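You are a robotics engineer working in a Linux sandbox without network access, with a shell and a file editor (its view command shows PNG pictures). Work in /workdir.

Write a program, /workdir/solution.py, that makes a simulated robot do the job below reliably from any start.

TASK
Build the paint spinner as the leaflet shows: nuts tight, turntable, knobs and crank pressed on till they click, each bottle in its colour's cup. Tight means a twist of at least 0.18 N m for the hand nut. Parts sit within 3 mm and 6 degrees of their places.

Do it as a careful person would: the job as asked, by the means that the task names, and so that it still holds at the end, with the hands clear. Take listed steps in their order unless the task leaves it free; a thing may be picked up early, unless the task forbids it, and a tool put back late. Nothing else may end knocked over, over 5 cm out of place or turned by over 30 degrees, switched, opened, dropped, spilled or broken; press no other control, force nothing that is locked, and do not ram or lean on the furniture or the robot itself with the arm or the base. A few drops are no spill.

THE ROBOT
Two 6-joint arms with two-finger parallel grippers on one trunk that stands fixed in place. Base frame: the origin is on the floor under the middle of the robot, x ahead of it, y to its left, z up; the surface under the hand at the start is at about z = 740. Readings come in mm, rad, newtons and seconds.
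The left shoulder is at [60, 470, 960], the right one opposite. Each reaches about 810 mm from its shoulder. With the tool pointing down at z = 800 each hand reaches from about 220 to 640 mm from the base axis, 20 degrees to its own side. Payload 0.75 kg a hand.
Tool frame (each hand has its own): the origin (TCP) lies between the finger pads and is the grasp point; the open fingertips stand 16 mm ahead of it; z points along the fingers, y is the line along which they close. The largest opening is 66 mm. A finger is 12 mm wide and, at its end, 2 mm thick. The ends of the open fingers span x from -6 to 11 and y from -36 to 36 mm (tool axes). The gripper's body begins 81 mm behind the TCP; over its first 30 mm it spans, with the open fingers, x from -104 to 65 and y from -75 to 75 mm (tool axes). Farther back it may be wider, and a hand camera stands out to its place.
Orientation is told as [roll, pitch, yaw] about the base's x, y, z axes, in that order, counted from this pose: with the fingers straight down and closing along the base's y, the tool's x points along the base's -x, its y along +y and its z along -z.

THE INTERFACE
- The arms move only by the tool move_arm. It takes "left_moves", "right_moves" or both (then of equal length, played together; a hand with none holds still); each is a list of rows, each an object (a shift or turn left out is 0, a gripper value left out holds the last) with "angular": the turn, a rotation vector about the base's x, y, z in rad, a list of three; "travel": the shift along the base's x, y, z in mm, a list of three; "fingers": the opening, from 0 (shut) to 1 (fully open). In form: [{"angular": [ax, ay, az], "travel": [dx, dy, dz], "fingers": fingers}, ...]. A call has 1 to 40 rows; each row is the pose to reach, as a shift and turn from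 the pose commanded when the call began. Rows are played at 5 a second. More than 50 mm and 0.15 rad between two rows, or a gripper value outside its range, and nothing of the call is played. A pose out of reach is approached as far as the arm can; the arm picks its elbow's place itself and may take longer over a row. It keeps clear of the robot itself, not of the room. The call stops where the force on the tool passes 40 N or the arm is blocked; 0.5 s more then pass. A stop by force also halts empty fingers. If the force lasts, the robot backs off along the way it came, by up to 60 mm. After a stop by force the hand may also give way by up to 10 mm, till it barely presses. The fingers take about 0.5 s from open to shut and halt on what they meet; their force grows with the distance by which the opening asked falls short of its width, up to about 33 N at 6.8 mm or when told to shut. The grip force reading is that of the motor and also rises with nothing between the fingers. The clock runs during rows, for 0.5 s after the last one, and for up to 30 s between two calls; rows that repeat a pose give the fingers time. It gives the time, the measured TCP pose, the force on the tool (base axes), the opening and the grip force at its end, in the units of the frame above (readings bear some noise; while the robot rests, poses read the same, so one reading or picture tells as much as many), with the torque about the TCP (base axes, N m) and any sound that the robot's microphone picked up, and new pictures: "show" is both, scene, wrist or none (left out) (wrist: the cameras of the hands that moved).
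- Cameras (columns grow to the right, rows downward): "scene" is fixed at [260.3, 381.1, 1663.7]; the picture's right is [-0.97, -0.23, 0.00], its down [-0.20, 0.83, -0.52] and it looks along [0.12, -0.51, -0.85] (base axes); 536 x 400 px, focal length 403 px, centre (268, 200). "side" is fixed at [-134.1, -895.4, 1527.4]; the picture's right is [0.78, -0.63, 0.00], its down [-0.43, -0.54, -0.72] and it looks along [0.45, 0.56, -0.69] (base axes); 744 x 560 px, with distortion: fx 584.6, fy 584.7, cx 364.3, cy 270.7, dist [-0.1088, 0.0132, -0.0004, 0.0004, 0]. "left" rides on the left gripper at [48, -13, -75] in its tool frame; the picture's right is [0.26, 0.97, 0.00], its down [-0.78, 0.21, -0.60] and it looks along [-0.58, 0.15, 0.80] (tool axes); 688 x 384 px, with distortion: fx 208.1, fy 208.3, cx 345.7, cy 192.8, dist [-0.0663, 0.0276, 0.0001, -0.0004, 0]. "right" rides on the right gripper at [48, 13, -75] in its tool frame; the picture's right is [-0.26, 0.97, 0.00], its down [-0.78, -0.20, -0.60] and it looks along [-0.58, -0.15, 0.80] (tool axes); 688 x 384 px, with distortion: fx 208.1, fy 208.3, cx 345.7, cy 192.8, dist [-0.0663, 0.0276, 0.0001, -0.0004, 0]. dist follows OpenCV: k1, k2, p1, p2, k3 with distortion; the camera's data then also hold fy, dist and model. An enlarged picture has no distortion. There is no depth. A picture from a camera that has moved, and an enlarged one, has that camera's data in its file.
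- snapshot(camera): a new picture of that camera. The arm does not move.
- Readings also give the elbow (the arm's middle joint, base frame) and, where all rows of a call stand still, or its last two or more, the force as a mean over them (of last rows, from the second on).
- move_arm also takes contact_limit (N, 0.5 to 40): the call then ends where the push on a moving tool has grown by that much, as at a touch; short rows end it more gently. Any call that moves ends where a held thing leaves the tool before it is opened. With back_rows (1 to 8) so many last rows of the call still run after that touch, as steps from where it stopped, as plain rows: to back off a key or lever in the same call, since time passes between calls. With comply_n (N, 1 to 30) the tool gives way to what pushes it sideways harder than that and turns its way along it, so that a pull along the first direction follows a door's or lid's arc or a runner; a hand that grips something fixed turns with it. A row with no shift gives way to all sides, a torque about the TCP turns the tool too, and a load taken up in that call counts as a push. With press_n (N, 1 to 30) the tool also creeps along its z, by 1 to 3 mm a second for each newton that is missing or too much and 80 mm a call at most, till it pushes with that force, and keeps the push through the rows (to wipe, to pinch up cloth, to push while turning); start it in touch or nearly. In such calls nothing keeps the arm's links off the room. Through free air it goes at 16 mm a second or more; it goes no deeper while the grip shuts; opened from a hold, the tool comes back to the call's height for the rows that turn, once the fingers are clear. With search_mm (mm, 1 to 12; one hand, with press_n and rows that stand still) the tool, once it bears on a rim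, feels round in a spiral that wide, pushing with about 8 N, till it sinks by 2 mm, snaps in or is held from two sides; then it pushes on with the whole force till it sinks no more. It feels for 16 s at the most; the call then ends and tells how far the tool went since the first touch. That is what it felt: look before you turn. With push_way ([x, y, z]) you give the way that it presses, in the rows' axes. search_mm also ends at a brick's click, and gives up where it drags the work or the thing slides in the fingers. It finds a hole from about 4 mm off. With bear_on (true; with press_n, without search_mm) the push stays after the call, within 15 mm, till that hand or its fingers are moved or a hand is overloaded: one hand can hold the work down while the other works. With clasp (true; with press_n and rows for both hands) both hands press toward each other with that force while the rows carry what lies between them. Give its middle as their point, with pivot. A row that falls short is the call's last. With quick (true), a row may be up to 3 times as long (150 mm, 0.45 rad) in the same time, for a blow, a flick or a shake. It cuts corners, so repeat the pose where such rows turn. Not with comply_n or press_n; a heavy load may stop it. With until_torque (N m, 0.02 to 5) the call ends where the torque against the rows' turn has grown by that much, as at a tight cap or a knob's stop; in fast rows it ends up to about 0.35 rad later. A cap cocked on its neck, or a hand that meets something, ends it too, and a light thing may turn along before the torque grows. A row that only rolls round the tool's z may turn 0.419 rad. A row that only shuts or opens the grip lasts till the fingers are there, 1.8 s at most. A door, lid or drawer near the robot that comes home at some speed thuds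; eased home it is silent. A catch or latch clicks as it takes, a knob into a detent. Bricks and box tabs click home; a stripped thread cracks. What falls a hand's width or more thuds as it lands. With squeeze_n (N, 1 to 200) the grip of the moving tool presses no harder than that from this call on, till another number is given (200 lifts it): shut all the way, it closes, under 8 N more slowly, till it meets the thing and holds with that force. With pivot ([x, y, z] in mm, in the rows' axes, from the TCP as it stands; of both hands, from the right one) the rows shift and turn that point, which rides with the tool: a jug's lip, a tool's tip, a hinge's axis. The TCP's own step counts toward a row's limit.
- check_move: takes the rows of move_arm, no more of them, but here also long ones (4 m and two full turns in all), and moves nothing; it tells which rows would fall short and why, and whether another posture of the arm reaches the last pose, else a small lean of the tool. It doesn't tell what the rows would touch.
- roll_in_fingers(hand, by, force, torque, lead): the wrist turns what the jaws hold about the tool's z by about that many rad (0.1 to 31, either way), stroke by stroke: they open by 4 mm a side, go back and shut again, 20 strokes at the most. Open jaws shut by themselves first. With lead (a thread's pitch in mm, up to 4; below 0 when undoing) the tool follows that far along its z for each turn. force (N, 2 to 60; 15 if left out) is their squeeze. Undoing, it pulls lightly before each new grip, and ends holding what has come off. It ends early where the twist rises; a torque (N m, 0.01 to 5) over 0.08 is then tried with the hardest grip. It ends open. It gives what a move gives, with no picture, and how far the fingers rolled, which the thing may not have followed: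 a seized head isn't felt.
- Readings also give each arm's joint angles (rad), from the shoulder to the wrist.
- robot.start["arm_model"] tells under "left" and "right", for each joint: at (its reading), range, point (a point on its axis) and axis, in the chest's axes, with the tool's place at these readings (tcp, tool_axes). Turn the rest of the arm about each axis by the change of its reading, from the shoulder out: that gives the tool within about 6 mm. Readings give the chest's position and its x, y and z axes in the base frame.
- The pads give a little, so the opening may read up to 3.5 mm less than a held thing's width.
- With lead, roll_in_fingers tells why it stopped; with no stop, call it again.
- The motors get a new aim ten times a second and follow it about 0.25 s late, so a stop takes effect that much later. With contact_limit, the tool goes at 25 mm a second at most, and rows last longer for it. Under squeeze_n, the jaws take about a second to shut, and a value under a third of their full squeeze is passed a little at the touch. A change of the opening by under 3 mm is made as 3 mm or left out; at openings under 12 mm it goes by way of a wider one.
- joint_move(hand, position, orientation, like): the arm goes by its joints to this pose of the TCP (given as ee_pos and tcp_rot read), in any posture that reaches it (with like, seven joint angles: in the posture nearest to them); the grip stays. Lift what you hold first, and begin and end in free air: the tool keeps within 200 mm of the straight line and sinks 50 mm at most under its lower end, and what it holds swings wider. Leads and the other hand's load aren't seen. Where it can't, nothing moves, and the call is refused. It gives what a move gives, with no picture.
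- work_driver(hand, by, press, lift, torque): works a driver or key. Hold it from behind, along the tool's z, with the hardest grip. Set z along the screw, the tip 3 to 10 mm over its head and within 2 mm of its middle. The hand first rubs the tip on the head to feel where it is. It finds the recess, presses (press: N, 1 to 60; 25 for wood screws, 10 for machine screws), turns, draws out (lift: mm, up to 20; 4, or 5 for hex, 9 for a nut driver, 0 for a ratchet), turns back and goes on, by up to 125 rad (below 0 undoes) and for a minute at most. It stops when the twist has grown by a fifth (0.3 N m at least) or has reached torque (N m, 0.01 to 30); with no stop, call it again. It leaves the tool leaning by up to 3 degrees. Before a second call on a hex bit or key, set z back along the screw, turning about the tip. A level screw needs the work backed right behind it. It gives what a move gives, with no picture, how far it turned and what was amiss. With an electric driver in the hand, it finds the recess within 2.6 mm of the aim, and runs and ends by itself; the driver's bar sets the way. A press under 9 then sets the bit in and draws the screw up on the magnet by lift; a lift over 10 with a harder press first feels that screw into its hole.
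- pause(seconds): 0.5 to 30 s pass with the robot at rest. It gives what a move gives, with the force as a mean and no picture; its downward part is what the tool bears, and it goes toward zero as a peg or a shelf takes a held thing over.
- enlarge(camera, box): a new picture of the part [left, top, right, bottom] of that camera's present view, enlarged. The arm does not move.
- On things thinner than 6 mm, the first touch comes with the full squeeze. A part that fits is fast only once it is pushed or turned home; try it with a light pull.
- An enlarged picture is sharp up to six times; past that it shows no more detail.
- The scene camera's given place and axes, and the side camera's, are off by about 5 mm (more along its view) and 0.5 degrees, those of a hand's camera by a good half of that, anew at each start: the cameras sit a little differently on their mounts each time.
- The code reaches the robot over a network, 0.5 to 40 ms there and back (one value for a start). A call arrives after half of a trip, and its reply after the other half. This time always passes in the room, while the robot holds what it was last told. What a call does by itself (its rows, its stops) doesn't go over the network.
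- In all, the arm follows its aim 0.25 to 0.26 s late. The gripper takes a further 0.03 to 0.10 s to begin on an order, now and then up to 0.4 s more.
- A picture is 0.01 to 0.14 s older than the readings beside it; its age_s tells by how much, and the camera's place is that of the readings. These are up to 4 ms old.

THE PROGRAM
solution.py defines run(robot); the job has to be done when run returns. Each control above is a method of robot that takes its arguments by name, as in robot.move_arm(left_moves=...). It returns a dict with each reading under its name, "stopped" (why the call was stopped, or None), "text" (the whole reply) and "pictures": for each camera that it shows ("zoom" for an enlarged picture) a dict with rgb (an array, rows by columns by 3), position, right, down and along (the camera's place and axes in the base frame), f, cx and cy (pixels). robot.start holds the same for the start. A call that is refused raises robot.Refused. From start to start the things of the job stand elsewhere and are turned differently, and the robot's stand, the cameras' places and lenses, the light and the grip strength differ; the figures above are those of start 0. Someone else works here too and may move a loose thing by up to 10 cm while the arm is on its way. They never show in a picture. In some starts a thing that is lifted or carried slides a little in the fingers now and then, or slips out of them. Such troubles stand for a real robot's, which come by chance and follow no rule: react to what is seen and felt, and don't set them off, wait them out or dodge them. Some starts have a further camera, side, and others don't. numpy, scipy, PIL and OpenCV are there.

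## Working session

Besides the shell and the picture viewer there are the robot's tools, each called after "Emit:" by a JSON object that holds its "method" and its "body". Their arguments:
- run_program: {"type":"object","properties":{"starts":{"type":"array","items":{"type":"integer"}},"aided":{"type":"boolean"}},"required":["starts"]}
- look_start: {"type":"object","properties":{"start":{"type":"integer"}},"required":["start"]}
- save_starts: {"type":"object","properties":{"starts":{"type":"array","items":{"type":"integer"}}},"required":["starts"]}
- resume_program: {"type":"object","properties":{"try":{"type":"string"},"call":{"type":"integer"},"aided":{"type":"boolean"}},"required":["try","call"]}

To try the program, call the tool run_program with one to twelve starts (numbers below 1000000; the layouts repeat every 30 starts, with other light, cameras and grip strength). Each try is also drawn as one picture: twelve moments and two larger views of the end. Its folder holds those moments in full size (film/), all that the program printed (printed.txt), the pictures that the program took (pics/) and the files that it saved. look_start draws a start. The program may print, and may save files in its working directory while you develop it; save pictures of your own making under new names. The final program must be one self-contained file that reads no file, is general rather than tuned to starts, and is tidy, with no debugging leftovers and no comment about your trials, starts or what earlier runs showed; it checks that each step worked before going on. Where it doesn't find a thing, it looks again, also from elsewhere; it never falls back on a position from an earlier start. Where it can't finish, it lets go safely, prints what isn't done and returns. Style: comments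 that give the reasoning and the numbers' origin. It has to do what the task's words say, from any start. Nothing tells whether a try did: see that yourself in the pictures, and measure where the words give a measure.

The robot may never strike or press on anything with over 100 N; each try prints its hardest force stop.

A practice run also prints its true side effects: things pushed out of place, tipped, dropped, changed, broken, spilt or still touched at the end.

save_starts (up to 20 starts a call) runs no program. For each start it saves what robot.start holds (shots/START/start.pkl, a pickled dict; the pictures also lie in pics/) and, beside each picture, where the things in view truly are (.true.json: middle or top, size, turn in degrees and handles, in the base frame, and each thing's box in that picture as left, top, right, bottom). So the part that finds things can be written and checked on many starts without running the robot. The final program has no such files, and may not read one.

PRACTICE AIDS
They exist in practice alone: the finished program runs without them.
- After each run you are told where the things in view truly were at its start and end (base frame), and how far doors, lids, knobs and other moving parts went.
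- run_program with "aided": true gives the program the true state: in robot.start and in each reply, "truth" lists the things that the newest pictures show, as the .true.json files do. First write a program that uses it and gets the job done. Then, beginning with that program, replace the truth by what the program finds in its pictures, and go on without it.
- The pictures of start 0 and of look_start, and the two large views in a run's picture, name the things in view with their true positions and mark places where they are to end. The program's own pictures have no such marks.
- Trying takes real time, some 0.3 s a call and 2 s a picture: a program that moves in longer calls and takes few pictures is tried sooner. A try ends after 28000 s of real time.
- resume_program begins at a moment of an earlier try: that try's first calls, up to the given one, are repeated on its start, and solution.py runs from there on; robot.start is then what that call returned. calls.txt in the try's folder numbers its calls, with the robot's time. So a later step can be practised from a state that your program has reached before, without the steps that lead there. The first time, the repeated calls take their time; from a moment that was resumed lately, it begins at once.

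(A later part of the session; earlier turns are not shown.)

```bash
cd /workdir && cat src/a_geom.py src/b_shape.py src/c_parts.py
```

```text
import copy
from functools import cache, cached_property
from itertools import product
from typing import NamedTuple

import cv2
import numpy as np
from scipy.spatial.transform import Rotation


# ---------------------------------------------------------------------------------------------
# Poses are 4 x 4 matrices in mm. A twist is (turn in rad, shift in mm).
# ---------------------------------------------------------------------------------------------

UPWARD = np.array([0.0, 0.0, 1.0])


def rx(a):
    c, s = np.cos(a), np.sin(a)
    return np.array([[1, 0, 0], [0, c, -s], [0, s, c]])


def ry(a):
    c, s = np.cos(a), np.sin(a)
    return np.array([[c, 0, s], [0, 1, 0], [-s, 0, c]])


def rz(a):
    c, s = np.cos(a), np.sin(a)
    return np.array([[c, -s, 0], [s, c, 0], [0, 0, 1]])


def rot(vector):
    return cv2.Rodrigues(np.array(vector, float))[0]


def rotvec(R):
    return Rotation.from_matrix(R[:3, :3]).as_rotvec()


def pose(R=None, p=(0, 0, 0)):
    M = np.eye(4)
    if R is not None:
        M[:3, :3] = R
    M[:3, 3] = p
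    return M


def shift(x=0.0, y=0.0, z=0.0):
    return pose(None, (x, y, z))


def inv(M):
    return pose(M[:3, :3].T, -M[:3, :3].T @ M[:3, 3])


def apply(M, X):
    return np.asarray(X) @ M[:3, :3].T + M[:3, 3]


def from_twist(d):
    return pose(rot(d[:3]), d[3:])


def to_twist(M):
    return np.r_[rotvec(M), M[:3, 3]]


def adjoint(M):
    """Turns a small twist given in the frame M into the same motion in the parent frame."""
    R, (x, y, z) = M[:3, :3], M[:3, 3]
    A = np.zeros((6, 6))
    A[:3, :3] = A[3:, 3:] = R
    A[3:, :3] = np.array([[0, -z, y], [z, 0, -x], [-y, x, 0]]) @ R
    return A


def unit(v):
    v = np.asarray(v, float)
    return v / np.maximum(np.linalg.norm(v, axis=-1, keepdims=True), 1e-12)


def wrap(a, period=2 * np.pi):
    return (a + period / 2) % period - period / 2


def heading(v):
    return np.arctan2(v[1], v[0])


def swing(a, b):
    """The smallest turn that takes the direction a to b."""
    axis = np.cross(a, b)
    return rot(unit(axis) * np.arctan2(np.linalg.norm(axis), np.dot(a, b)))


def tilt_of(M):
    return np.arccos(np.clip(M[2, 2], -1, 1))


# ---------------------------------------------------------------------------------------------
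# Shapes: turned solids, blocks and toothed discs, with their edges as a camera sees them.
# ---------------------------------------------------------------------------------------------

def box_points(low, high, spacing):
    axes = [np.linspace(a, b, int((b - a) / spacing) + 2) for a, b in zip(low, high)]
    X = np.stack(np.meshgrid(*axes), -1).reshape(-1, 3)
    return X[((X == low) | (X == high)).any(1)]


class Shape:
    def __init__(self):
        self.cones = np.zeros((0, 6))       # x, y, r0, z0, r1, z1: the surfaces that hide things
        self.boxes = np.zeros((0, 6))       # low corner, high corner
        self.cone_colours, self.box_colours, self.lathes, self.lines = [], [], [], []

    def lathe(self, profile, colour, at=(0, 0), skip=()):
        """A turned solid. The profile's (r, z) points run outward, upward and back inward;
        skip lists the points at which the picture shows no edge."""
        P = np.array(profile, float)
        step = unit(np.diff(P, axis=0))
        closed = np.allclose(P[0], P[-1])
        self.lathes.append((np.array(at, float), P, np.c_[step[:, 1], -step[:, 0]], colour, set(skip), closed))
        self.cones = np.r_[self.cones, np.c_[np.tile(at, (len(P) - 1, 1)), P[:-1], P[1:]]]
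        self.cone_colours += [colour] * (len(P) - 1)
        return self

    def prism(self, outline, z0, z1, colour, uprights=True):
        """The edges of a flat part, from its anticlockwise outline."""
        A = np.array(outline, float)
        B = np.roll(A, -1, 0)
        side = np.c_[unit(B - A)[:, ::-1] * (1, -1), np.zeros(len(A))]
        up = np.tile(UPWARD, (len(A), 1))
        level = lambda P, z: np.c_[P, np.full(len(P), z)]
        self.lines.append((level(A, z1), level(B, z1), side, up, colour))
        self.lines.append((level(A, z0), level(B, z0), side, -up, colour))
        if uprights:
            self.lines.append((level(A, z0), level(A, z1), side, np.roll(side, 1, 0), colour))
        return self

    def block(self, low, high, colour):
        (x0, y0, z0), (x1, y1, z1) = low, high
        self.boxes = np.r_[self.boxes, [[*low, *high]]]
        self.box_colours.append(colour)
        return self.prism([(x0, y0), (x1, y0), (x1, y1), (x0, y1)], z0, z1, colour)

    def sheet(self, half_x, half_y, colour):
        """A level rectangle at z = 0, of which only the top shows its colour."""
        self.block((-half_x, -half_y, -0.4), (half_x, half_y, -0.3), colour)
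        A, B, side, up, _ = self.lines[-3]
        self.lines[-3:] = [(A, B, up + 0.01 * side, 0.01 * side - up, colour)]
        return self

    def teeth(self, count, flank, z0, z1, colour):
        """A toothed disc; flank lists (radius, half width of a tooth) from root to tip."""
        half = [(r, np.arcsin(w / r)) for r, w in flank]
        tooth = [(r, -a) for r, a in half] + half[::-1]
        outline = [(r * np.cos(a + k), r * np.sin(a + k))
                   for k in np.arange(count) * 2 * np.pi / count for r, a in tooth]
        r = flank[0][0] - 0.2
        self.cones = np.r_[self.cones, [[0, 0, 0, z0, r, z0], [0, 0, r, z0, r, z1], [0, 0, r, z1, 0, z1]]]
        self.cone_colours += [colour] * 3
        return self.prism(outline, z0, z1, colour, uprights=False)

    @cached_property
    def points(self):
        """Points all over the surface, about 2 mm apart."""
        out = []
        for x, y, r0, z0, r1, z1 in self.cones:
            for share in np.linspace(0, 1, int(np.hypot(r1 - r0, z1 - z0) / 2) + 2):
                r, z = r0 + (r1 - r0) * share, z0 + (z1 - z0) * share
                a = np.linspace(0, 2 * np.pi, int(np.pi * r) + 4)
                out.append(np.c_[x + r * np.cos(a), y + r * np.sin(a), z + 0 * a])
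        out += [box_points(box[:3], box[3:], 2) for box in self.boxes]
        return np.concatenate(out + [line[0] for line in self.lines])

    @cached_property
    def middle(self):
        return (self.points.min(0) + self.points.max(0)) / 2

    @cached_property
    def size(self):
        return np.ptp(self.points, axis=0).max()

    def edges(self, eye, spacing):
        """Points on the creases and outlines that face the eye (given in the shape's frame).
        Returns their places, directions, outward normals (zero for a crease) and colours."""
        out = []
        for at, P, N, colour, skip, closed in self.lathes:
            e = eye - np.r_[at, 0]
            for i, (r, z) in enumerate(P[:len(P) - closed]):
                if r < 0.5 or i in skip:
                    continue
                na, nb = N[i - 1 if i or closed else 0], N[min(i, len(N) - 1)]
                count = int(np.clip(2 * np.pi * r / spacing, 10, 120))
                a = (np.arange(count) + 0.5) * 2 * np.pi / count
                c, s = np.cos(a), np.sin(a)
                X = np.c_[r * c, r * s, np.full(count, z)]
                Na, Nb = (np.c_[n[0] * c, n[0] * s, np.full(count, n[1])] for n in (na, nb))
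                fa, fb = ((e - X) * Na).sum(1) > 0, ((e - X) * Nb).sum(1) > 0
                keep = (fa | fb) if na @ nb < 0.75 or i in (0, len(P) - 1) else (fa != fb)
                out.append(((X + np.r_[at, 0])[keep], np.c_[-s, c, 0 * c][keep],
                            (unit(Na + Nb) * (fa != fb)[:, None])[keep], colour))
            for a, b, (nr, nz) in zip(P[:-1], P[1:], N):
                cos = (nr * a[0] + nz * (a[1] - e[2])) / (nr * np.hypot(e[0], e[1]) + 1e-9)
                if nr < 0.05 or abs(cos) >= 1:
                    continue
                count = max(1, int(round(np.linalg.norm(b - a) / spacing)))
                r, z = (a + np.outer((np.arange(count) + 0.5) / count, b - a)).T
                for turn in heading(e) + np.array([-1, 1]) * np.arccos(cos):
                    c, s = np.cos(turn), np.sin(turn)
                    along = unit([(b - a)[0] * c, (b - a)[0] * s, (b - a)[1]])
                    out.append((np.c_[r * c + at[0], r * s + at[1], z], np.tile(along, (count, 1)),
                                np.tile([nr * c, nr * s, nz], (count, 1)), colour))
        for A, B, Na, Nb, colour in self.lines:
            fa, fb = ((eye - A) * Na).sum(1) > 0, ((eye - A) * Nb).sum(1) > 0
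            count = np.clip(np.round(np.linalg.norm(B - A, axis=1) / spacing), 1, 45).astype(int) * (fa | fb)
            k = np.repeat(np.arange(len(A)), count)
            share = (np.arange(len(k)) - np.repeat(np.cumsum(count) - count, count) + 0.5) / count[k]
            out.append((A[k] + (B - A)[k] * share[:, None], unit(B - A)[k],
                        (unit(Na + Nb) * (fa != fb)[:, None])[k], colour))
        return (*(np.concatenate([o[k] for o in out]) for k in range(3)),
                np.concatenate([np.full(len(o[0]), o[3]) for o in out]))

    def hit(self, eye, rays, colours=None):
        """The least t at which eye + t * ray meets the shape, inf where it doesn't. With a colour
        for each ray, only the surfaces of that colour count."""
        t = np.full((len(rays), len(self.cones) + len(self.boxes)), np.inf)
        rays = np.where(abs(rays) < 1e-9, 1e-9, rays)
        dx, dy, dz = rays.T[:, :, None]
        x, y, r0, z0, r1, z1 = self.cones.T
        ex, ey, flat = eye[0] - x, eye[1] - y, abs(z1 - z0) < 1e-6
        with np.errstate(all="ignore"):
            level = (z0 - eye[2]) / dz
            r = np.hypot(ex + level * dx, ey + level * dy)
            best = np.where(flat & (level > 0) & ((r - r0) * (r - r1) <= 0), level, np.inf)
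            k = (r1 - r0) / (z1 - z0)
            r = r0 + k * (eye[2] - z0)
            a, b = dx * dx + dy * dy - (k * dz) ** 2, ex * dx + ey * dy - r * k * dz
            root = np.sqrt(b * b - a * (ex * ex + ey * ey - r * r))
            for s in ((-b - root) / a, (-b + root) / a):
                z = eye[2] + s * dz
                best = np.minimum(best, np.where(~flat & (s > 0) & ((z - z0) * (z - z1) <= 0), s, np.inf))
        t[:, :len(self.cones)] = best
        for k, box in enumerate(self.boxes):
            ta, tb = (box[:3] - eye) / rays, (box[3:] - eye) / rays
            near, far = np.minimum(ta, tb).max(1), np.maximum(ta, tb).min(1)
            t[:, len(self.cones) + k] = np.where((near <= far) & (near > 0), near, np.inf)
        if colours is not None:
            t[colours[:, None] != np.array(self.cone_colours + self.box_colours)] = np.inf
        return t.min(1)


# ---------------------------------------------------------------------------------------------
# The kit. Sizes (mm) and colours were measured in the hand cameras' pictures. A part's frame has
# its origin in the middle of its foot and z along its axis.
# ---------------------------------------------------------------------------------------------

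TABLE, MAT, PLATE = 740.0, 746.0, 748.0     # heights of the table, the parts' mats and the base's top
WOOD = np.array([160, 135, 98], np.float32)     # the table's colour, by which the cameras are balanced
HUES = {        # hue and its half width in degrees, least saturation
    "red": (358, 12, 0.34), "orange": (24, 7, 0.56), "yellow": (49, 8, 0.52), "green": (125, 22, 0.3),
    "teal": (175, 14, 0.3), "blue": (215, 15, 0.36), "purple": (268, 16, 0.26), "pink": (340, 11, 0.22),
}


def ramp(x, zero, one):
    return np.clip((x - zero) / (one - zero), 0, 1)


def colour_match(name, h, s, v):
    band = lambda middle, half: ramp(abs(wrap(h - middle, 360)), half + 6, half - 2)
    if name in HUES:
        middle, half, least = HUES[name]
        return band(middle, half) * ramp(s, least - 0.06, least + 0.06) * ramp(v, 0.05, 0.1)
    blueness = s * np.cos(np.radians(h - 218))
    if name == "plate":
        return ramp(v, 0.68, 0.6) * ramp(v, 0.15, 0.2) * ramp(blueness, -0.06, 0) * ramp(s, 0.35, 0.25)
    if name == "white":
        return ramp(s, 0.32, 0.26) * ramp(v + 0.12 * band(45, 22), 0.5, 0.58)
    if name == "black":
        return np.maximum(ramp(v, 0.48, 0.38) * ramp(s, 0.15, 0.1), ramp(v, 0.19, 0.14) * ramp(s, 0.4, 0.3))
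    if name == "wood":
        return band(36, 5) * ramp(s, 0.22, 0.28) * ramp(s, 0.58, 0.52) * ramp(v, 0.15, 0.22)
    if name == "mat":
        return band(12, 16) * ramp(s, 0.09, 0.13) * ramp(s, 0.32, 0.26) * ramp(v, 0.12, 0.18) * ramp(v, 0.62, 0.55)
    return 0 * h


PIN_Y = 10.1                                    # the pins and posts stand in a row along the base's x
CRANK_X, DOUBLE_X, SPINDLE_X, POST_X = 75.3, 15.1, -45.1, 137.5
PIN_TOP, POST_TOP, CUP_TOP = 28.2, 54.5, 17.5
THROW = 29.4                                    # from the crank's hub to its pin
CUPS = {"red": (48.2, -63), "yellow": (90.3, -63), "blue": (132.4, -63)}
WHEEL = [(41.6, 3.1), (45, 2.1), (47.3, 0.82)]      # the flanks of the 30-tooth wheels
PINION = [(11.6, 2.16), (15, 2.29), (17.5, 0.84)]   # and of the 10-tooth pinions


def rod(r, z0, z1, bevel):
    return [(r, z0), (r, z1 - bevel), (r - bevel, z1), (0, z1)]


def fittings(shape):
    """Adds what stands on the base's plate."""
    for x in (CRANK_X, DOUBLE_X, SPINDLE_X):
        shape.lathe(rod(3, 0, PIN_TOP, 1.6), "steel", (x, PIN_Y), skip=(0, 1))
    for x in (-POST_X, POST_X):
        shape.lathe(rod(3, 0, POST_TOP, 1.3), "steel", (x, PIN_Y), skip=(0, 1))
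    for colour, place in CUPS.items():
        shape.lathe([(15.8, 0), (15.8, CUP_TOP), (12.6, CUP_TOP), (12.6, 0)], colour, place, skip=(3,))
    return shape


def bridge_shape():
    shape = Shape().block((-150, -23.1, 0), (150, 23.1, 5.8), "green")
    shape.lathe([(12.55, 5.8), (12.55, 12), (8.1, 12), (8.1, 7)], "green", (SPINDLE_X, 0), skip=(3,))
    for x, r in ((CRANK_X, 10.15), (-POST_X, 3.1), (POST_X, 3.1)):
        shape.lathe([(r + 1, 5.82), (r, 5.82), (r, 5.5)], "green", (x, 0), skip=(0, 2))
    return shape


def nut_shape():
    shape = Shape().teeth(12, [(12, 3.08), (12.8, 0.3)], 6, 14.8, "black")
    shape.lathe([(12.5, 6), (12.5, 14.5)], "black", skip=(0, 1)).lathe([(0, 0), (7, 0), (7, 6)], "black", skip=(1, 2))
    return shape.lathe([(5, 14.9), (3.25, 14.9), (3.25, 12)], "black", skip=(0, 2))


def bottle_shape(colour):
    return (Shape().lathe([(0, 0), (11, 0), (11.9, 1), (11.9, 46), (7.6, 51.7)], colour, skip=(4,))
            .lathe([(7.6, 51.7), (7.6, 61), (4, 61), (1.9, 75), (0, 75)], "white"))


BASE, FITTINGS = fittings(Shape().sheet(154.7, 84.8, "plate")), fittings(Shape())
SHAPES = {
    "base": BASE,
    "crank gear": Shape().teeth(30, WHEEL, 2.2, 10, "red")
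    .lathe([(9.3, 10), (9.3, 50.6), (8.7, 51.2)] + rod(6, 51.2, 60, 0.8), "red"),
    "double gear": Shape().teeth(30, WHEEL, 13.5, 21.2, "yellow")
    .lathe([(9.85, 21.2), (9.85, 32.7), (3.2, 32.7), (3.2, 21.2)], "yellow", skip=(3,))
    .lathe([(0, 0), (11.5, 0), (11.5, 13.5)], "yellow", skip=(1, 2)),
    "spindle": Shape().teeth(10, PINION, 11.9, 21.8, "blue").lathe([(0, 0), (10.4, 0), (10.4, 11.9)], "blue", skip=(2,))
    .lathe([(7.95, 21.8), (7.95, 52.9), (7.35, 53.5)] + rod(5.4, 53.5, 63.8, 0.8), "blue"),
    "spacer": Shape().lathe([(3.4, 0), (8.6, 0), (9, 0.5), (9, 33.3), (8.6, 33.8), (3.4, 33.8), (3.4, 0)], "white", skip=(2, 3)),
    "bridge": bridge_shape(),
    "nut": nut_shape(),
    "guard": Shape().lathe([(13.6, 0), (67.6, 0), (75.1, 44), (71.9, 44), (65.2, 3), (13.6, 3), (13.6, 0)], "teal"),
    "turntable": Shape().lathe([(0, 0), (38, 0), (38, 3), (8.75, 3), (8, 20.7), (0, 20.7)], "purple"),
    "dish": Shape().lathe([(9.5, 0.3), (40.9, 0), (54.3, 14), (40.7, 0.6), (9.5, 0.3)], "white", skip=(1,)),
    "knob": Shape().lathe([(0, 0), (18.05, 0), (18.05, 2), (13, 2), (13, 20.6), (12.05, 22.55), (0, 22.55)], "pink"),
    "crank": Shape().lathe([(0, 0)] + rod(10.55, 0, 16.6, 1), "orange").block((8, -7.55, 0), (35.9, 7.55, 8.3), "orange")
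    .lathe(rod(4, 8.3, 21, 0.6), "orange", (THROW, 0)),
    "grip": Shape().lathe([(4.6, 8), (4.6, 0), (6.9, 0), (7.85, 1), (7.85, 25.4), (6.8, 27.4), (0, 27.4)], "black", skip=(0,)),
    **{colour + " bottle": bottle_shape(colour) for colour in CUPS},
}


# The ways in which each part can rest, as turns from upright about its y (or x) in degrees: the
# faces of its convex hull that have its centre of mass above them.
RESTS = {
    "crank gear": [0], "double gear": [0], "spindle": [0, 105], "spacer": [0, 90], "bridge": [0, (18, 0), (-18, 0)],
    "nut": [0, 35], "guard": [0], "turntable": [0], "dish": [0], "knob": [0, 104], "crank": [0, (90, 0), (-90, 0)],
    "grip": [0, 90], **{colour + " bottle": [0, 90] for colour in CUPS},
}
TEETH = {"crank gear": 30, "double gear": 30, "spindle": 10, "nut": 12}
NOT_ROUND = ("bridge", "crank")
KIT = list(RESTS) + ["spacer", "nut"]


def colour_of(kind):
    return SHAPES[kind].cone_colours[0]


def resting(kind, rest, yaw, place):
    """The pose of a part that rests so, with its middle over the place."""
    shape = SHAPES[kind]
    about_x, about_y = np.radians(rest if isinstance(rest, tuple) else (0, rest))
    R = rz(yaw) @ ry(about_y) @ rx(about_x)
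    return pose(R, place - np.r_[(R @ shape.middle)[:2], (shape.points @ R[2]).min()])


# A finger's sections, from its silhouettes in the other hand's camera: z, least and greatest x,
# and how far it reaches outward from its pad. Then the rest of the hand, as boxes.
TIP = 16.0
SPLAY = 0.1         # the inner faces part by so much a side for each mm from the tip
FINGER = np.array([(TIP, -6, 8, 2.5), (6, -7, 11, 6.5), (-14, -14, 15, 15.5), (-34, -22, 20, 23.5),
                   (-49, -28, 28, 26), (-70, -21, 21, 27)])
HAND_BOXES = [((-35, -78, -97), (25, 78, -71)), ((40, -24, -90), (65, 24, -69)), ((-42, -28, -132), (20, 28, -71)),
              ((-118, -28, -125), (-85, 28, -93)), ((-85, -28, -130), (-42, 28, -103)), ((-42, -42, -230), (42, 42, -143))]


def finger_points(opening, heights):
    """Points round both fingers at these values of the tool's z."""
    low, high, thick = (np.interp(-np.asarray(heights), -FINGER[:, 0], FINGER[:, k]) for k in (1, 2, 3))
    inner = SPLAY * (TIP - np.asarray(heights))
    ring = [np.c_[low + (high - low) * along, opening / 2 + inner + (thick - inner) * out, heights]
            for along in (0, 0.33, 0.67, 1) for out in (0, 0.5, 1) if along in (0, 1) or out != 0.5]
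    return np.concatenate(ring), np.concatenate(ring) * (1, -1, 1)


def finger_shape(opening):
    shape = Shape()
    for (z1, *_), (z0, low, high, thick) in zip(FINGER[:-1], FINGER[1:]):
        inner, outer = opening / 2 + SPLAY * (TIP - z1), opening / 2 + thick
        shape.block((low, inner, z0), (high, outer, z1), "black").block((low, -outer, z0), (high, -inner, z1), "black")
    return shape
```

```bash
cd /workdir && cat src/c_arm.py src/d_see.py
```

```text
# ---------------------------------------------------------------------------------------------
# The arms: geometry (from robot.start["arm_model"]) and motion against the joints' friction.
# ---------------------------------------------------------------------------------------------

SHOULDER = {"right": np.array([60.0, -470, 960]), "left": np.array([60.0, 470, 960])}
UPPER_ARM, FOREARM, HAND = np.array([59.55, 0, 300.0]), 300.0, 199.7
DOWN = np.diag([-1.0, 1, -1])                                   # the tool's axes at roll = pitch = yaw = 0
WRIST_TO_TOOL = np.array([[0, 0, 1.0], [0, 1, 0], [-1, 0, 0]])
# The joint ranges, less a margin; the elbow and the wrist's pitch also stay off their straight
# positions, where small moves of the tool need large moves of the joints.
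JOINT_LOW = np.array([-2.9, -1.7, 0.46, -2.6, 0.2, -2.88])
JOINT_HIGH = np.array([2.9, 1.18, 2.95, 2.6, 2.1, 2.88])
STRETCH = 601.6                         # from shoulder to wrist, with the elbow just past that margin
WIDE_OPEN = 66.0
STIFFNESS = np.array([43, 265, 227, 78, 37, 10.4])      # N m a rad; fits the force of a push on the table
LEAST_TURN = np.array([0.5, 1, 1, 2, 2, 2]) / 1000     # smaller turns are lost in the readings' noise


def links(side, q):
    """The elbow, the wrist and the tool's pose at these joint angles."""
    A = rz(q[0]) @ ry(q[1])
    B = A @ ry(q[2] - np.pi / 2)
    W = B @ rx(q[3]) @ ry(q[4]) @ rx(q[5])
    elbow = SHOULDER[side] + A @ UPPER_ARM
    wrist = elbow + B[:, 0] * FOREARM
    return elbow, wrist, pose(W @ WRIST_TO_TOOL, wrist + W[:, 0] * HAND)


def forward(side, q):
    return links(side, q)[2]


def inverse(side, M, stretch=605.8):
    """Joint angles, elbow up, for one tool pose or a stack of them; pulled in if it is too far."""
    w = M[..., :3, 3] - M[..., :3, 2] * HAND - SHOULDER[side]
    upper, bend = np.linalg.norm(UPPER_ARM), np.arctan2(UPPER_ARM[0], UPPER_ARM[2])
    d = np.minimum(np.linalg.norm(w, axis=-1), stretch)
    q0 = np.arctan2(w[..., 1], w[..., 0])
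    q1 = (np.arctan2(np.hypot(w[..., 0], w[..., 1]), w[..., 2]) - bend
          - np.arccos(np.clip((upper ** 2 + d ** 2 - FOREARM ** 2) / (2 * upper * d), -1, 1)))
    q2 = np.pi + bend - np.arccos(np.clip((upper ** 2 + FOREARM ** 2 - d ** 2) / (2 * upper * FOREARM), -1, 1))
    B = Rotation.from_euler("ZY", np.stack([q0, q1 + q2 - np.pi / 2], -1)).as_matrix()
    W = np.swapaxes(B, -1, -2) @ M[..., :3, :3] @ WRIST_TO_TOOL.T
    return np.stack([q0, q1, q2, np.arctan2(W[..., 1, 0], -W[..., 2, 0]), np.arccos(np.clip(W[..., 0, 0], -1, 1)),
                     np.arctan2(W[..., 0, 1], W[..., 0, 2])], -1)


def jacobian(side, q):
    """The tool's turn and shift (base axes) for each rad of each joint."""
    elbow, wrist, M = links(side, q)
    A = rz(q[0])
    B = A @ ry(q[1] + q[2] - np.pi / 2)
    axes = np.array([UPWARD, A[:, 1], A[:, 1], B[:, 0], (B @ rx(q[3]))[:, 1], M[:3, 2]])
    points = np.array([SHOULDER[side], SHOULDER[side], elbow, wrist, wrist, wrist])
    return np.r_[axes.T, np.cross(axes, M[:3, 3] - points).T]


def hand_axes(yaw, lean=0.0):
    """Fingers down, closing level; a positive lean points them outward along the yaw."""
    return rz(yaw) @ ry(-lean) @ DOWN


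def between(A, B, share):
    return pose(rot(rotvec(B[:3, :3] @ A[:3, :3].T) * share) @ A[:3, :3], A[:3, 3] + (B[:3, 3] - A[:3, 3]) * share)


def gap(A, B):
    return np.linalg.norm(A[:3, 3] - B[:3, 3]), np.linalg.norm(rotvec(A[:3, :3] @ B[:3, :3].T))


def lag(side, q):
    """How far each joint's command has to lead it in a slow move: a share for the arm's weight
    and one against the way it turns, for friction. Both were measured over the work space."""
    _, wrist, M = links(side, q)
    outward = rz(q[0])[:, 0]
    reach = (wrist + 100 * M[:3, 2] - SHOULDER[side]) @ outward
    weight = np.array([0, -0.0485 * reach, -6, 1, -1 - 5 * M[:3, 2] @ outward, 0])
    friction = np.array([2, 9 + 0.0205 * reach, 7, 1.5, 3.5, 2])
    return weight / 1000, friction / 1000


class Arm:
    """Moves an arm by its joints, with their lag added to every command."""

    def __init__(self, robot, side):
        self.robot, self.side = robot, side
        self.offset = np.zeros(6)               # true joint angles less their readings
        self.squeeze = self.load = None
        self.read(robot.start)
        self.command = self.q.copy()
        self.lens = robot.start["pictures"][side]
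        self.told_mount = inv(self.tool) @ camera_pose(self.lens)
        self.mount, self.mount_doubt = self.told_mount.copy(), 5.0
        self.balance, self.woods = np.full(3, 1 / 255, np.float32), []

    def read(self, reply):
        self.reply = reply
        R = Rotation.from_euler("xyz", reply[self.side + "_tcp_rot"]).as_matrix() @ DOWN
        self.q = inverse(self.side, pose(R, reply[self.side + "_ee_pos"]))
        self.width = reply[self.side + "_grip_width"]
        self.force = np.array(reply.get(self.side + "_mean force", reply[self.side + "_force"]))

    @property
    def tool(self):
        return forward(self.side, self.q + self.offset)

    M = tool                                    # as the carrier of a part

    def joints_for(self, M):
        return inverse(self.side, M, STRETCH) - self.offset

    def send(self, commands, opening=None, **options):
        """Plays joint commands as rows, split where a step is longer than a row may be."""
        steps, last = [], self.command
        for command in commands:
            far, turn = gap(forward(self.side, last), forward(self.side, command))
            count = int(max(far / 46, turn / 0.14)) + 1
            steps += [last + (command - last) * (k + 1) / count for k in range(count)]
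            last = command
        for k in range(0, len(steps), 40):
            start, rows = forward(self.side, self.command), []
            for command in steps[k:k + 40]:
                d = difference(forward(self.side, command), start)
                rows.append({"angular": d[:3].tolist(), "travel": d[3:].tolist()})
                if opening is not None:
                    rows[-1]["fingers"] = float(np.clip(opening / WIDE_OPEN, 0, 1))
            self.read(self.robot.move_arm(**{self.side + "_moves": rows}, **options))
            if self.reply["stopped"]:               # the robot then holds the pose that it has got to
                self.command = self.q.copy()
                return False
            self.command = command
        return True

    def follow(self, path, opening=None, learn=True, **options):
        """Plays joint angles, one set for each row. The robot doesn't report its command, so
        after a free move it is taken to lead each joint that has turned by just that joint's lag."""
        commands, last, lead, way = [], self.q, self.command - self.q, np.zeros(6)
        for q in path:
            moving = abs(q - last) > LEAST_TURN
            way, last = np.where(moving, np.sign(q - last), way), np.where(moving, q, last)
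            weight, friction = lag(self.side, last)
            lead = np.where(way != 0, weight + way * friction, lead)
            commands.append(last + lead)
        done = self.send(commands, opening, **options)
        if done and learn:
            self.command = np.where(way != 0, self.q + lead, self.command)
        return done

    def line(self, goal, step):
        """Joint angles along a straight line to a tool pose, in rows of this many mm."""
        start = self.tool
        far, turn = gap(start, goal)
        count = int(max(far, turn * 300) / step) + 1
        return [self.joints_for(between(start, goal, (k + 1) / count)) for k in range(count)]

    def move(self, goal, step=8.0, opening=None, **options):
        """A straight move; after a slow one, two more rows let the joints come to rest."""
        path = self.line(goal, step)
        return self.follow(path + path[-1:] * (2 if step < 10 else 0), opening, **options)

    def approach(self, goal, back, within=0.8, tries=3):
        """Comes to a pose from the offset back, and does so again till it isn't beside it. The
        joints stick, so small corrections fail, but the same approach twice ends alike."""
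        for k in range(tries):
            if k or gap(self.tool, goal)[0] > np.linalg.norm(back) + 3:
                self.move(moved(goal, np.r_[0, 0, 0, back]), 12)
            self.move(goal, 4)
            miss = difference(self.tool, goal)
            if np.linalg.norm(np.cross(miss[3:], unit(back))) < within and np.linalg.norm(miss[:3]) < within / 80:
                break

    def swing_to(self, q, opening=None):
        """A fast move in free air, straight in the joints, with a soft start and end."""
        middle = forward(self.side, (self.q + q) / 2)
        far = gap(forward(self.side, self.q), middle)[0] + gap(middle, forward(self.side, q))[0]
        count = int(max(far / 40, abs(q - self.q).max() / 0.12)) + 1
        shares = np.r_[0.4, np.arange(1, count), count - 0.35, count - 0.1, count] / count
        return self.follow([self.q + (q - self.q) * s for s in np.sort(shares)], opening, learn=False)

    def fingers(self, opening, squeeze=None):
        options = {}
        if squeeze is not None and squeeze != self.squeeze:
            self.squeeze = options["squeeze_n"] = squeeze
        return self.send([self.command], opening, **options)

    def push(self, force):
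        """A step toward pushing straight down with this force. A command that simply lay deeper
        would push half as hard outward too, so each joint is led by its own share of the load."""
        sideways = self.force[:2] * ramp(np.linalg.norm(self.force[:2]), 2, 6)
        missing = np.r_[0, 0, 0, 0.6 * sideways, np.clip(self.force[2] - force, -15, 8)]
        return self.send([self.command + jacobian(self.side, self.q).T @ missing / 1000 / STIFFNESS] * 3)

    def feel_round(self, width):
        """Has the robot search in a spiral for the hole under the load."""
        before, down = self.q, -forward(self.side, self.q)[:3, :3] @ self.tool[2, :3]
        if self.send([self.command] * 3, press_n=8, search_mm=width, push_way=down.tolist()):
            self.command = self.command + self.q - before

    def look(self, X=None, size=None):
        """An enlarged picture that is size mm high at the place X; else the camera's whole view."""
        lens = self.lens
        whole = np.array(lens["rgb"].shape[1::-1], float)
        corner, span = np.zeros(2), whole
        if X is not None:
            x, y, z = apply(inv(self.tool @ self.mount), X)
            z = max(z, 20)
            span = whole * np.clip(size * lens["f"] / z / whole[1], 1 / 6, 1)
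            bend = 1 + lens["dist"][0] * min((x * x + y * y) / z ** 2, 1)
            middle = np.array([x, y]) / z * bend * lens["f"] + (lens["cx"], lens["cy"])
            corner = np.clip(middle - span / 2, 0, whole - span)
        picture = self.robot.enlarge(camera=self.side, box=np.r_[corner, corner + span].tolist())["pictures"]["zoom"]
        self.q = inverse(self.side, camera_pose(picture) @ inv(self.told_mount))
        return View(picture, self)

    def viewpoint(self, X, distance, R):
        """The tool pose with these axes from which the camera sees X clear of the fingers."""
        return pose(R, X - R @ (CLEAR_SIGHT * distance + self.mount[:3, 3]))


CLEAR_SIGHT = unit([-0.24, 0, 1])       # in the tool's axes: between the picture's top and the fingers


# ---------------------------------------------------------------------------------------------
# Pictures, and fitting a shape's pose to them.
# ---------------------------------------------------------------------------------------------

def sample(image, uv):
    """The image's values at any array of pixel positions."""
    flat = uv.reshape(len(uv), -1, 2).astype(np.float32)
    values = cv2.remap(image, flat[..., 0], flat[..., 1], cv2.INTER_LINEAR, borderMode=cv2.BORDER_REPLICATE)
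    return values.reshape(uv.shape[:-1] + image.shape[2:])


def camera_pose(picture):
    axes = np.array([picture["right"], picture["down"], picture["along"]]).T
    return pose(Rotation.from_matrix(axes).as_matrix(), picture["position"])


GRAIN_FLOOR = 0.12      # of the slope of the root of the pixel values: well above the cameras' noise


class View:
    """An enlarged (and so undistorted) picture from a hand's camera."""

    def __init__(self, picture, arm):
        self.arm, self.opening, self.q = arm, arm.width, arm.q
        self.f, self.centre = picture["f"], np.array([picture["cx"], picture["cy"]]) - 0.5
        self.rgb = cv2.GaussianBlur(picture["rgb"].astype(np.float32), (0, 0), 0.8)
        self.size = np.array(self.rgb.shape[1::-1])
        self.maps = {}
        self.update()

    def update(self):
        """Places the camera by the arm's present calibration, and marks what the fingers hide."""
        self.tool = forward(self.arm.side, self.q + self.arm.offset)
        self.pose = self.tool @ self.arm.mount
        self.eye = self.pose[:3, 3]
        self.hidden = np.zeros(self.rgb.shape[:2], np.uint8)
        doubt = np.r_[np.eye(3), -np.eye(3)] * self.arm.mount_doubt
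        for heights in zip(FINGER[:-1, 0], FINGER[1:, 0]):
            for X in finger_points(self.opening, heights):
                uv = self.project(apply(self.tool, (X[:, None] + doubt).reshape(-1, 3)))
                cv2.fillConvexPoly(self.hidden, cv2.convexHull(np.clip(uv, -2e4, 2e4).astype(np.int32)), 1)

    def shrunk(self, factor):
        """The same view with so many times fewer pixels each way."""
        if factor <= 1:
            return self
        if factor not in self.maps:
            small = self.maps[factor] = copy.copy(self)
            small.size, small.maps = self.size // factor, {}
            small.rgb, small.hidden = (cv2.resize(image[:small.size[1] * factor, :small.size[0] * factor],
                                                  tuple(small.size), interpolation=cv2.INTER_AREA)
                                       for image in (self.rgb, self.hidden))
            small.f, small.centre = self.f / factor, (self.centre + 0.5) / factor - 0.5
        self.maps[factor].pose, self.maps[factor].eye = self.pose, self.eye
        return self.maps[factor]

    def grain(self):
        """The direction of the edges at each pixel, as cosine and sine of twice their normal's
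        angle; near zero where there is no edge."""
        if "grain" not in self.maps:
            level = np.sqrt(self.rgb + 10)              # makes edges in the dark count alike
            dx, dy = (cv2.Sobel(level, cv2.CV_32F, *order) / 8 for order in ((1, 0), (0, 1)))
            xx, yy, xy = (dx * dx).sum(2), (dy * dy).sum(2), (dx * dy).sum(2)
            self.maps["grain"] = np.dstack([xx - yy, 2 * xy]) / (xx + yy + GRAIN_FLOOR ** 2)[..., None]
        return self.maps["grain"]

    def project(self, X):
        X = (X - self.eye) @ self.pose[:3, :3]
        return X[..., :2] / np.maximum(X[..., 2:], 1) * self.f + self.centre

    def rays(self, uv):
        xy = (np.asarray(uv) - self.centre) / self.f
        return unit(np.concatenate([xy, np.ones_like(xy[..., :1])], -1)) @ self.pose[:3, :3].T

    def at_height(self, uv, z):
        rays = self.rays(uv)
        return self.eye + rays * (z - self.eye[2]) / np.minimum(rays[..., 2:], -1e-3)

    def shows(self, uv, margin=2):
        inside = ((uv >= margin) & (uv < self.size - 1 - margin)).all(-1)
        column, row = np.moveaxis(np.clip(uv + 0.5, 0, self.size - 1).astype(int), -1, 0)
        return inside & (self.hidden[row, column] == 0)

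    def scale(self, X):
        """Pixels for a millimetre at this place."""
        return self.f / max((X - self.eye) @ self.pose[:3, 2], 30)

    def colour(self, name):
        """How well each pixel fits the named colour, from 0 to 1."""
        if name not in self.maps:
            if "hsv" not in self.maps:
                self.maps["hsv"] = cv2.split(cv2.cvtColor(self.rgb * self.arm.balance, cv2.COLOR_RGB2HSV))
            self.maps[name] = colour_match(name, *self.maps["hsv"]).astype(np.float32)
        return self.maps[name]

    def note_wood(self):
        """Balances the camera's colours by the table's, over all views so far."""
        rgb = self.rgb[::4, ::4]
        h, s, v = cv2.split(cv2.cvtColor(rgb / 255, cv2.COLOR_RGB2HSV))
        wood = (h > 22) & (h < 60) & (s > 0.25) & (s < 0.65) & (v > 0.3)
        if wood.mean() > 0.05:
            self.arm.woods.append(np.median(rgb[wood], axis=0))
            self.arm.balance = (WOOD / np.median(self.arm.woods, axis=0) / 255).astype(np.float32)

    def colours_at(self, names, uv):
        """The match with each point's own colour; the points run along the first axis."""
        values = np.zeros(uv.shape[:-1], np.float32)
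        for name in set(names):
            values[names == name] = sample(self.colour(name), uv[names == name])
        return values


class Edges:
    """The points of a shape's edges that a view shows, with their normals in the picture."""

    def __init__(self, view, shape, M, others=(), spacing=5.0):
        eye = apply(inv(M), view.eye)
        X, along, outward, names = shape.edges(eye, spacing / view.scale(M[:3, 3]))
        uv = view.project(apply(M, X))
        keep = view.shows(uv)
        self.share = keep.mean()                # of the edges, those in the picture and past the fingers
        far = np.linalg.norm(X - eye, axis=1)
        keep[keep] = shape.hit(eye, unit(X[keep] - eye)) > far[keep] - 0.6
        for other, N in others:
            keep[keep] = other.hit(apply(inv(N), view.eye), view.rays(uv[keep]) @ N[:3, :3]) > far[keep] - 1.5
        self.X, self.uv, self.names = apply(M, X[keep]), uv[keep], names[keep]
        self.normal = unit(view.project(self.X + along[keep] @ M[:3, :3].T * 0.1) - self.uv)[:, ::-1] * (1, -1)
        out = view.project(self.X + outward[keep] @ M[:3, :3].T * 0.1) - self.uv
        self.normal *= np.where((out * self.normal).sum(1) < 0, -1, 1)[:, None]
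        beside = view.rays(self.uv + 1.5 * self.normal) @ M[:3, :3]
        self.outline = outward[keep].any(1) & (self.names != "steel") & (shape.hit(eye, beside, self.names) == np.inf)

    def across(self, steps):
        return self.uv[:, None] + self.normal[:, None] * np.asarray(steps)[None, :, None]

    def along_grain(self, view, uv):
        """From 1 where the picture has an edge of each point's direction to -1 across it."""
        x, y = self.normal.T
        return np.einsum("n...k,nk->n...", sample(view.grain(), uv), np.c_[x * x - y * y, 2 * x * y])

    def by_colour(self, view, reach):
        """How far out along each normal the shape's colour ends, and how clearly."""
        steps = np.arange(-reach - 3, reach + 4)
        uv = self.across(steps)
        total = np.cumsum(view.colours_at(self.names, uv), axis=1)
        drop = (2 * total[:, 3:-3] - total[:, :-6] - total[:, 6:]) / 3 * view.shows(uv[:, 3:-3], 0)
        best = (drop * np.exp(-(steps[3:-3] / reach) ** 2)).argmax(1)
        return steps[best + 3] + 0.5, ramp(drop[np.arange(len(best)), best], 0.15, 0.6) * self.outline

    def by_gradient(self, view, reach):
        """How far along each normal the nearest clear edge lies, to a fraction of a pixel."""
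        steps = np.arange(-reach - 1, reach + 1.1, 0.5)
        values = sample(view.rgb, self.across(steps))
        slope = np.linalg.norm(values[:, 2:] - values[:, :-2], axis=2)
        slope /= np.sqrt((values[:, 1:-1].mean(2) + 15) / 120)      # an edge in the dark is fainter
        a, b, c = slope[:, :-2], slope[:, 1:-1], slope[:, 2:]
        merit = ((b >= c) & (b > a)) * np.minimum(b, 25) * np.exp(-1.4 * (steps[2:-2] / reach) ** 2)
        best = np.arange(len(b)), merit.argmax(1)
        a, b, c = a[best], b[best], c[best]
        found = steps[best[1] + 2] + 0.25 * (a - c) / np.minimum(a - 2 * b + c, -1e-6) * (merit[best] > 0)
        return found, ramp(b, 2, 10) * (merit[best] > 0)

    def slopes(self, view, origin):
        """Pixels along the normals for each rad about the origin and each mm."""
        X = (self.X - view.eye) @ view.pose[:3, :3]
        G = np.c_[self.normal, -(self.normal * X[:, :2]).sum(1) / X[:, 2]] * view.f / X[:, 2:] @ view.pose[:3, :3].T
        return np.c_[np.cross(self.X - origin, G), G]


def moved(M, d):
    """M turned about its own origin and shifted, both in the base's axes."""
    return pose(rot(d[:3]) @ M[:3, :3], M[:3, 3] + d[3:])


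def difference(M, N):
    return np.r_[rotvec(M[:3, :3] @ N[:3, :3].T), M[:3, 3] - N[:3, 3]]


def belief(turn, place, axes=np.eye(3)):
    """The information in a guess with these standard deviations about and along the axes."""
    A = np.kron(np.eye(2), axes)
    return A @ np.diag(1 / np.r_[np.broadcast_to(turn, 3), np.broadcast_to(place, 3)] ** 2.0) @ A.T


COARSE, FINE = (24, 12, 6), (4, 3, 2)       # reaches of the search in pixels, round by round


def fit(views, shape, M, prior, rounds=COARSE + FINE, others=(), guess=None):
    """The pose that lays the shape's edges on the pictures', and the information in it.
    Long reaches go by colour, which has few false edges; short ones by the sharper gradient."""
    guess, information = M if guess is None else guess, np.zeros((6, 6))
    for reach in rounds:
        rows = []
        for view in views:
            edges = Edges(view, shape, M, others)
            if len(edges.X) >= 8:
                found, weight = (edges.by_colour if reach > 4 else edges.by_gradient)(view, reach)
                # The shapes are good to 0.15 mm, and neighbouring points err alike: count 40 at most.
                noise = np.hypot(0.22 * reach, 0.15 * view.scale(M[:3, 3]))
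                rows.append(np.c_[edges.slopes(view, M[:3, 3]), found,
                                  weight / max(weight.sum() / 40, 1) / noise ** 2])
        if not rows:
            break
        rows = np.concatenate(rows)
        J, found, weight = rows[:, :6], rows[:, 6], rows[:, 7]
        d, pull = np.zeros(6), prior @ difference(M, guess)
        for width in reach * np.array([1, 0.6, 0.4, 0.4]):
            w = weight / (1 + ((found - J @ d) / width) ** 2) ** 2
            information = J.T @ (J * w[:, None])
            d = np.linalg.solve(information + prior, J.T @ (w * found) - pull)
        M = moved(M, d)
    return M, information


def agreement(view, shape, M, others=()):
    """The shares of the edges that the picture bears out, of the outline at which the colour
    ends, and of the shape that is in view."""
    edges = Edges(view, shape, M, others)
    if edges.outline.sum() < 6:
        return 0.0, 0.0, 0.0
    slack = np.clip(0.45 * view.scale(M[:3, 3]), 0.9, 2.5)
    found, weight = edges.by_gradient(view, 3)
    inner, outer = view.colours_at(edges.names, edges.across([-1.2 - slack, 1.2 + slack]))[edges.outline].T
    borne_out = (abs(found) < slack) * (weight > 0) * ramp(edges.along_grain(view, edges.uv), 0, 0.5)
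    return np.mean(borne_out), np.mean(inner - outer), edges.share


def swing_into_place(view, shape, M, angle):
    """Tries turns of the camera up to this angle, and moves the shape to where its colours fit best."""
    edges = Edges(view, shape, M, spacing=9)
    if edges.outline.sum() < 6:
        return M
    gap = max(0.12 * angle * view.f, 2)
    rays, names = view.rays(edges.across([-gap, gap]))[edges.outline], edges.names[edges.outline]
    x, y, z = np.meshgrid(*(np.linspace(-angle, angle, n) for n in (15, 15, 5)))
    sight = swing(view.pose[:3, 2], unit(M[:3, 3] - view.eye)) @ view.pose[:3, :3]
    turns = Rotation.from_rotvec(np.c_[x.ravel(), y.ravel(), z.ravel()] @ sight.T).as_matrix()
    uv = view.project(view.eye + 100 * np.einsum("tij,nkj->ntki", turns, rays))
    match = view.colours_at(names, uv)
    best = turns[((match[..., 0] - match[..., 1]) * view.shows(uv).all(-1)).sum(0).argmax()]
    return pose(best, view.eye - best @ view.eye) @ M


def slide_into_place(view, shape, M, reach):
    """Slides the shape across the picture by up to reach mm, at its own height, to where its
    edges and colours fit best. Returns how well they do, and the pose."""
    middle = apply(M, shape.middle)
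    edges = Edges(view, shape, M, spacing=max(3, shape.size * view.scale(middle) / 25))
    if edges.outline.sum() < 8:
        return 0, M
    count = min(int(reach * view.scale(middle) / 1.5) + 1, 20)
    steps = np.stack(np.meshgrid(*[np.arange(-count, count + 1) * 1.5] * 2), -1).reshape(-1, 2)
    uv = edges.uv[:, None] + steps
    shown, outline = view.shows(uv), edges.outline
    inner, outer = (view.colours_at(edges.names[outline], uv[outline] + k * edges.normal[outline, None]) for k in (-2, 2))
    merit = ((edges.along_grain(view, uv) * shown).mean(0) + 0.5 * ((inner - outer) * shown[outline]).mean(0))
    target = view.at_height(view.project(middle) + steps[merit.argmax()], middle[2])
    return merit.max() * min(edges.share + 0.4, 1), moved(M, np.r_[0, 0, 0, target - middle])
```

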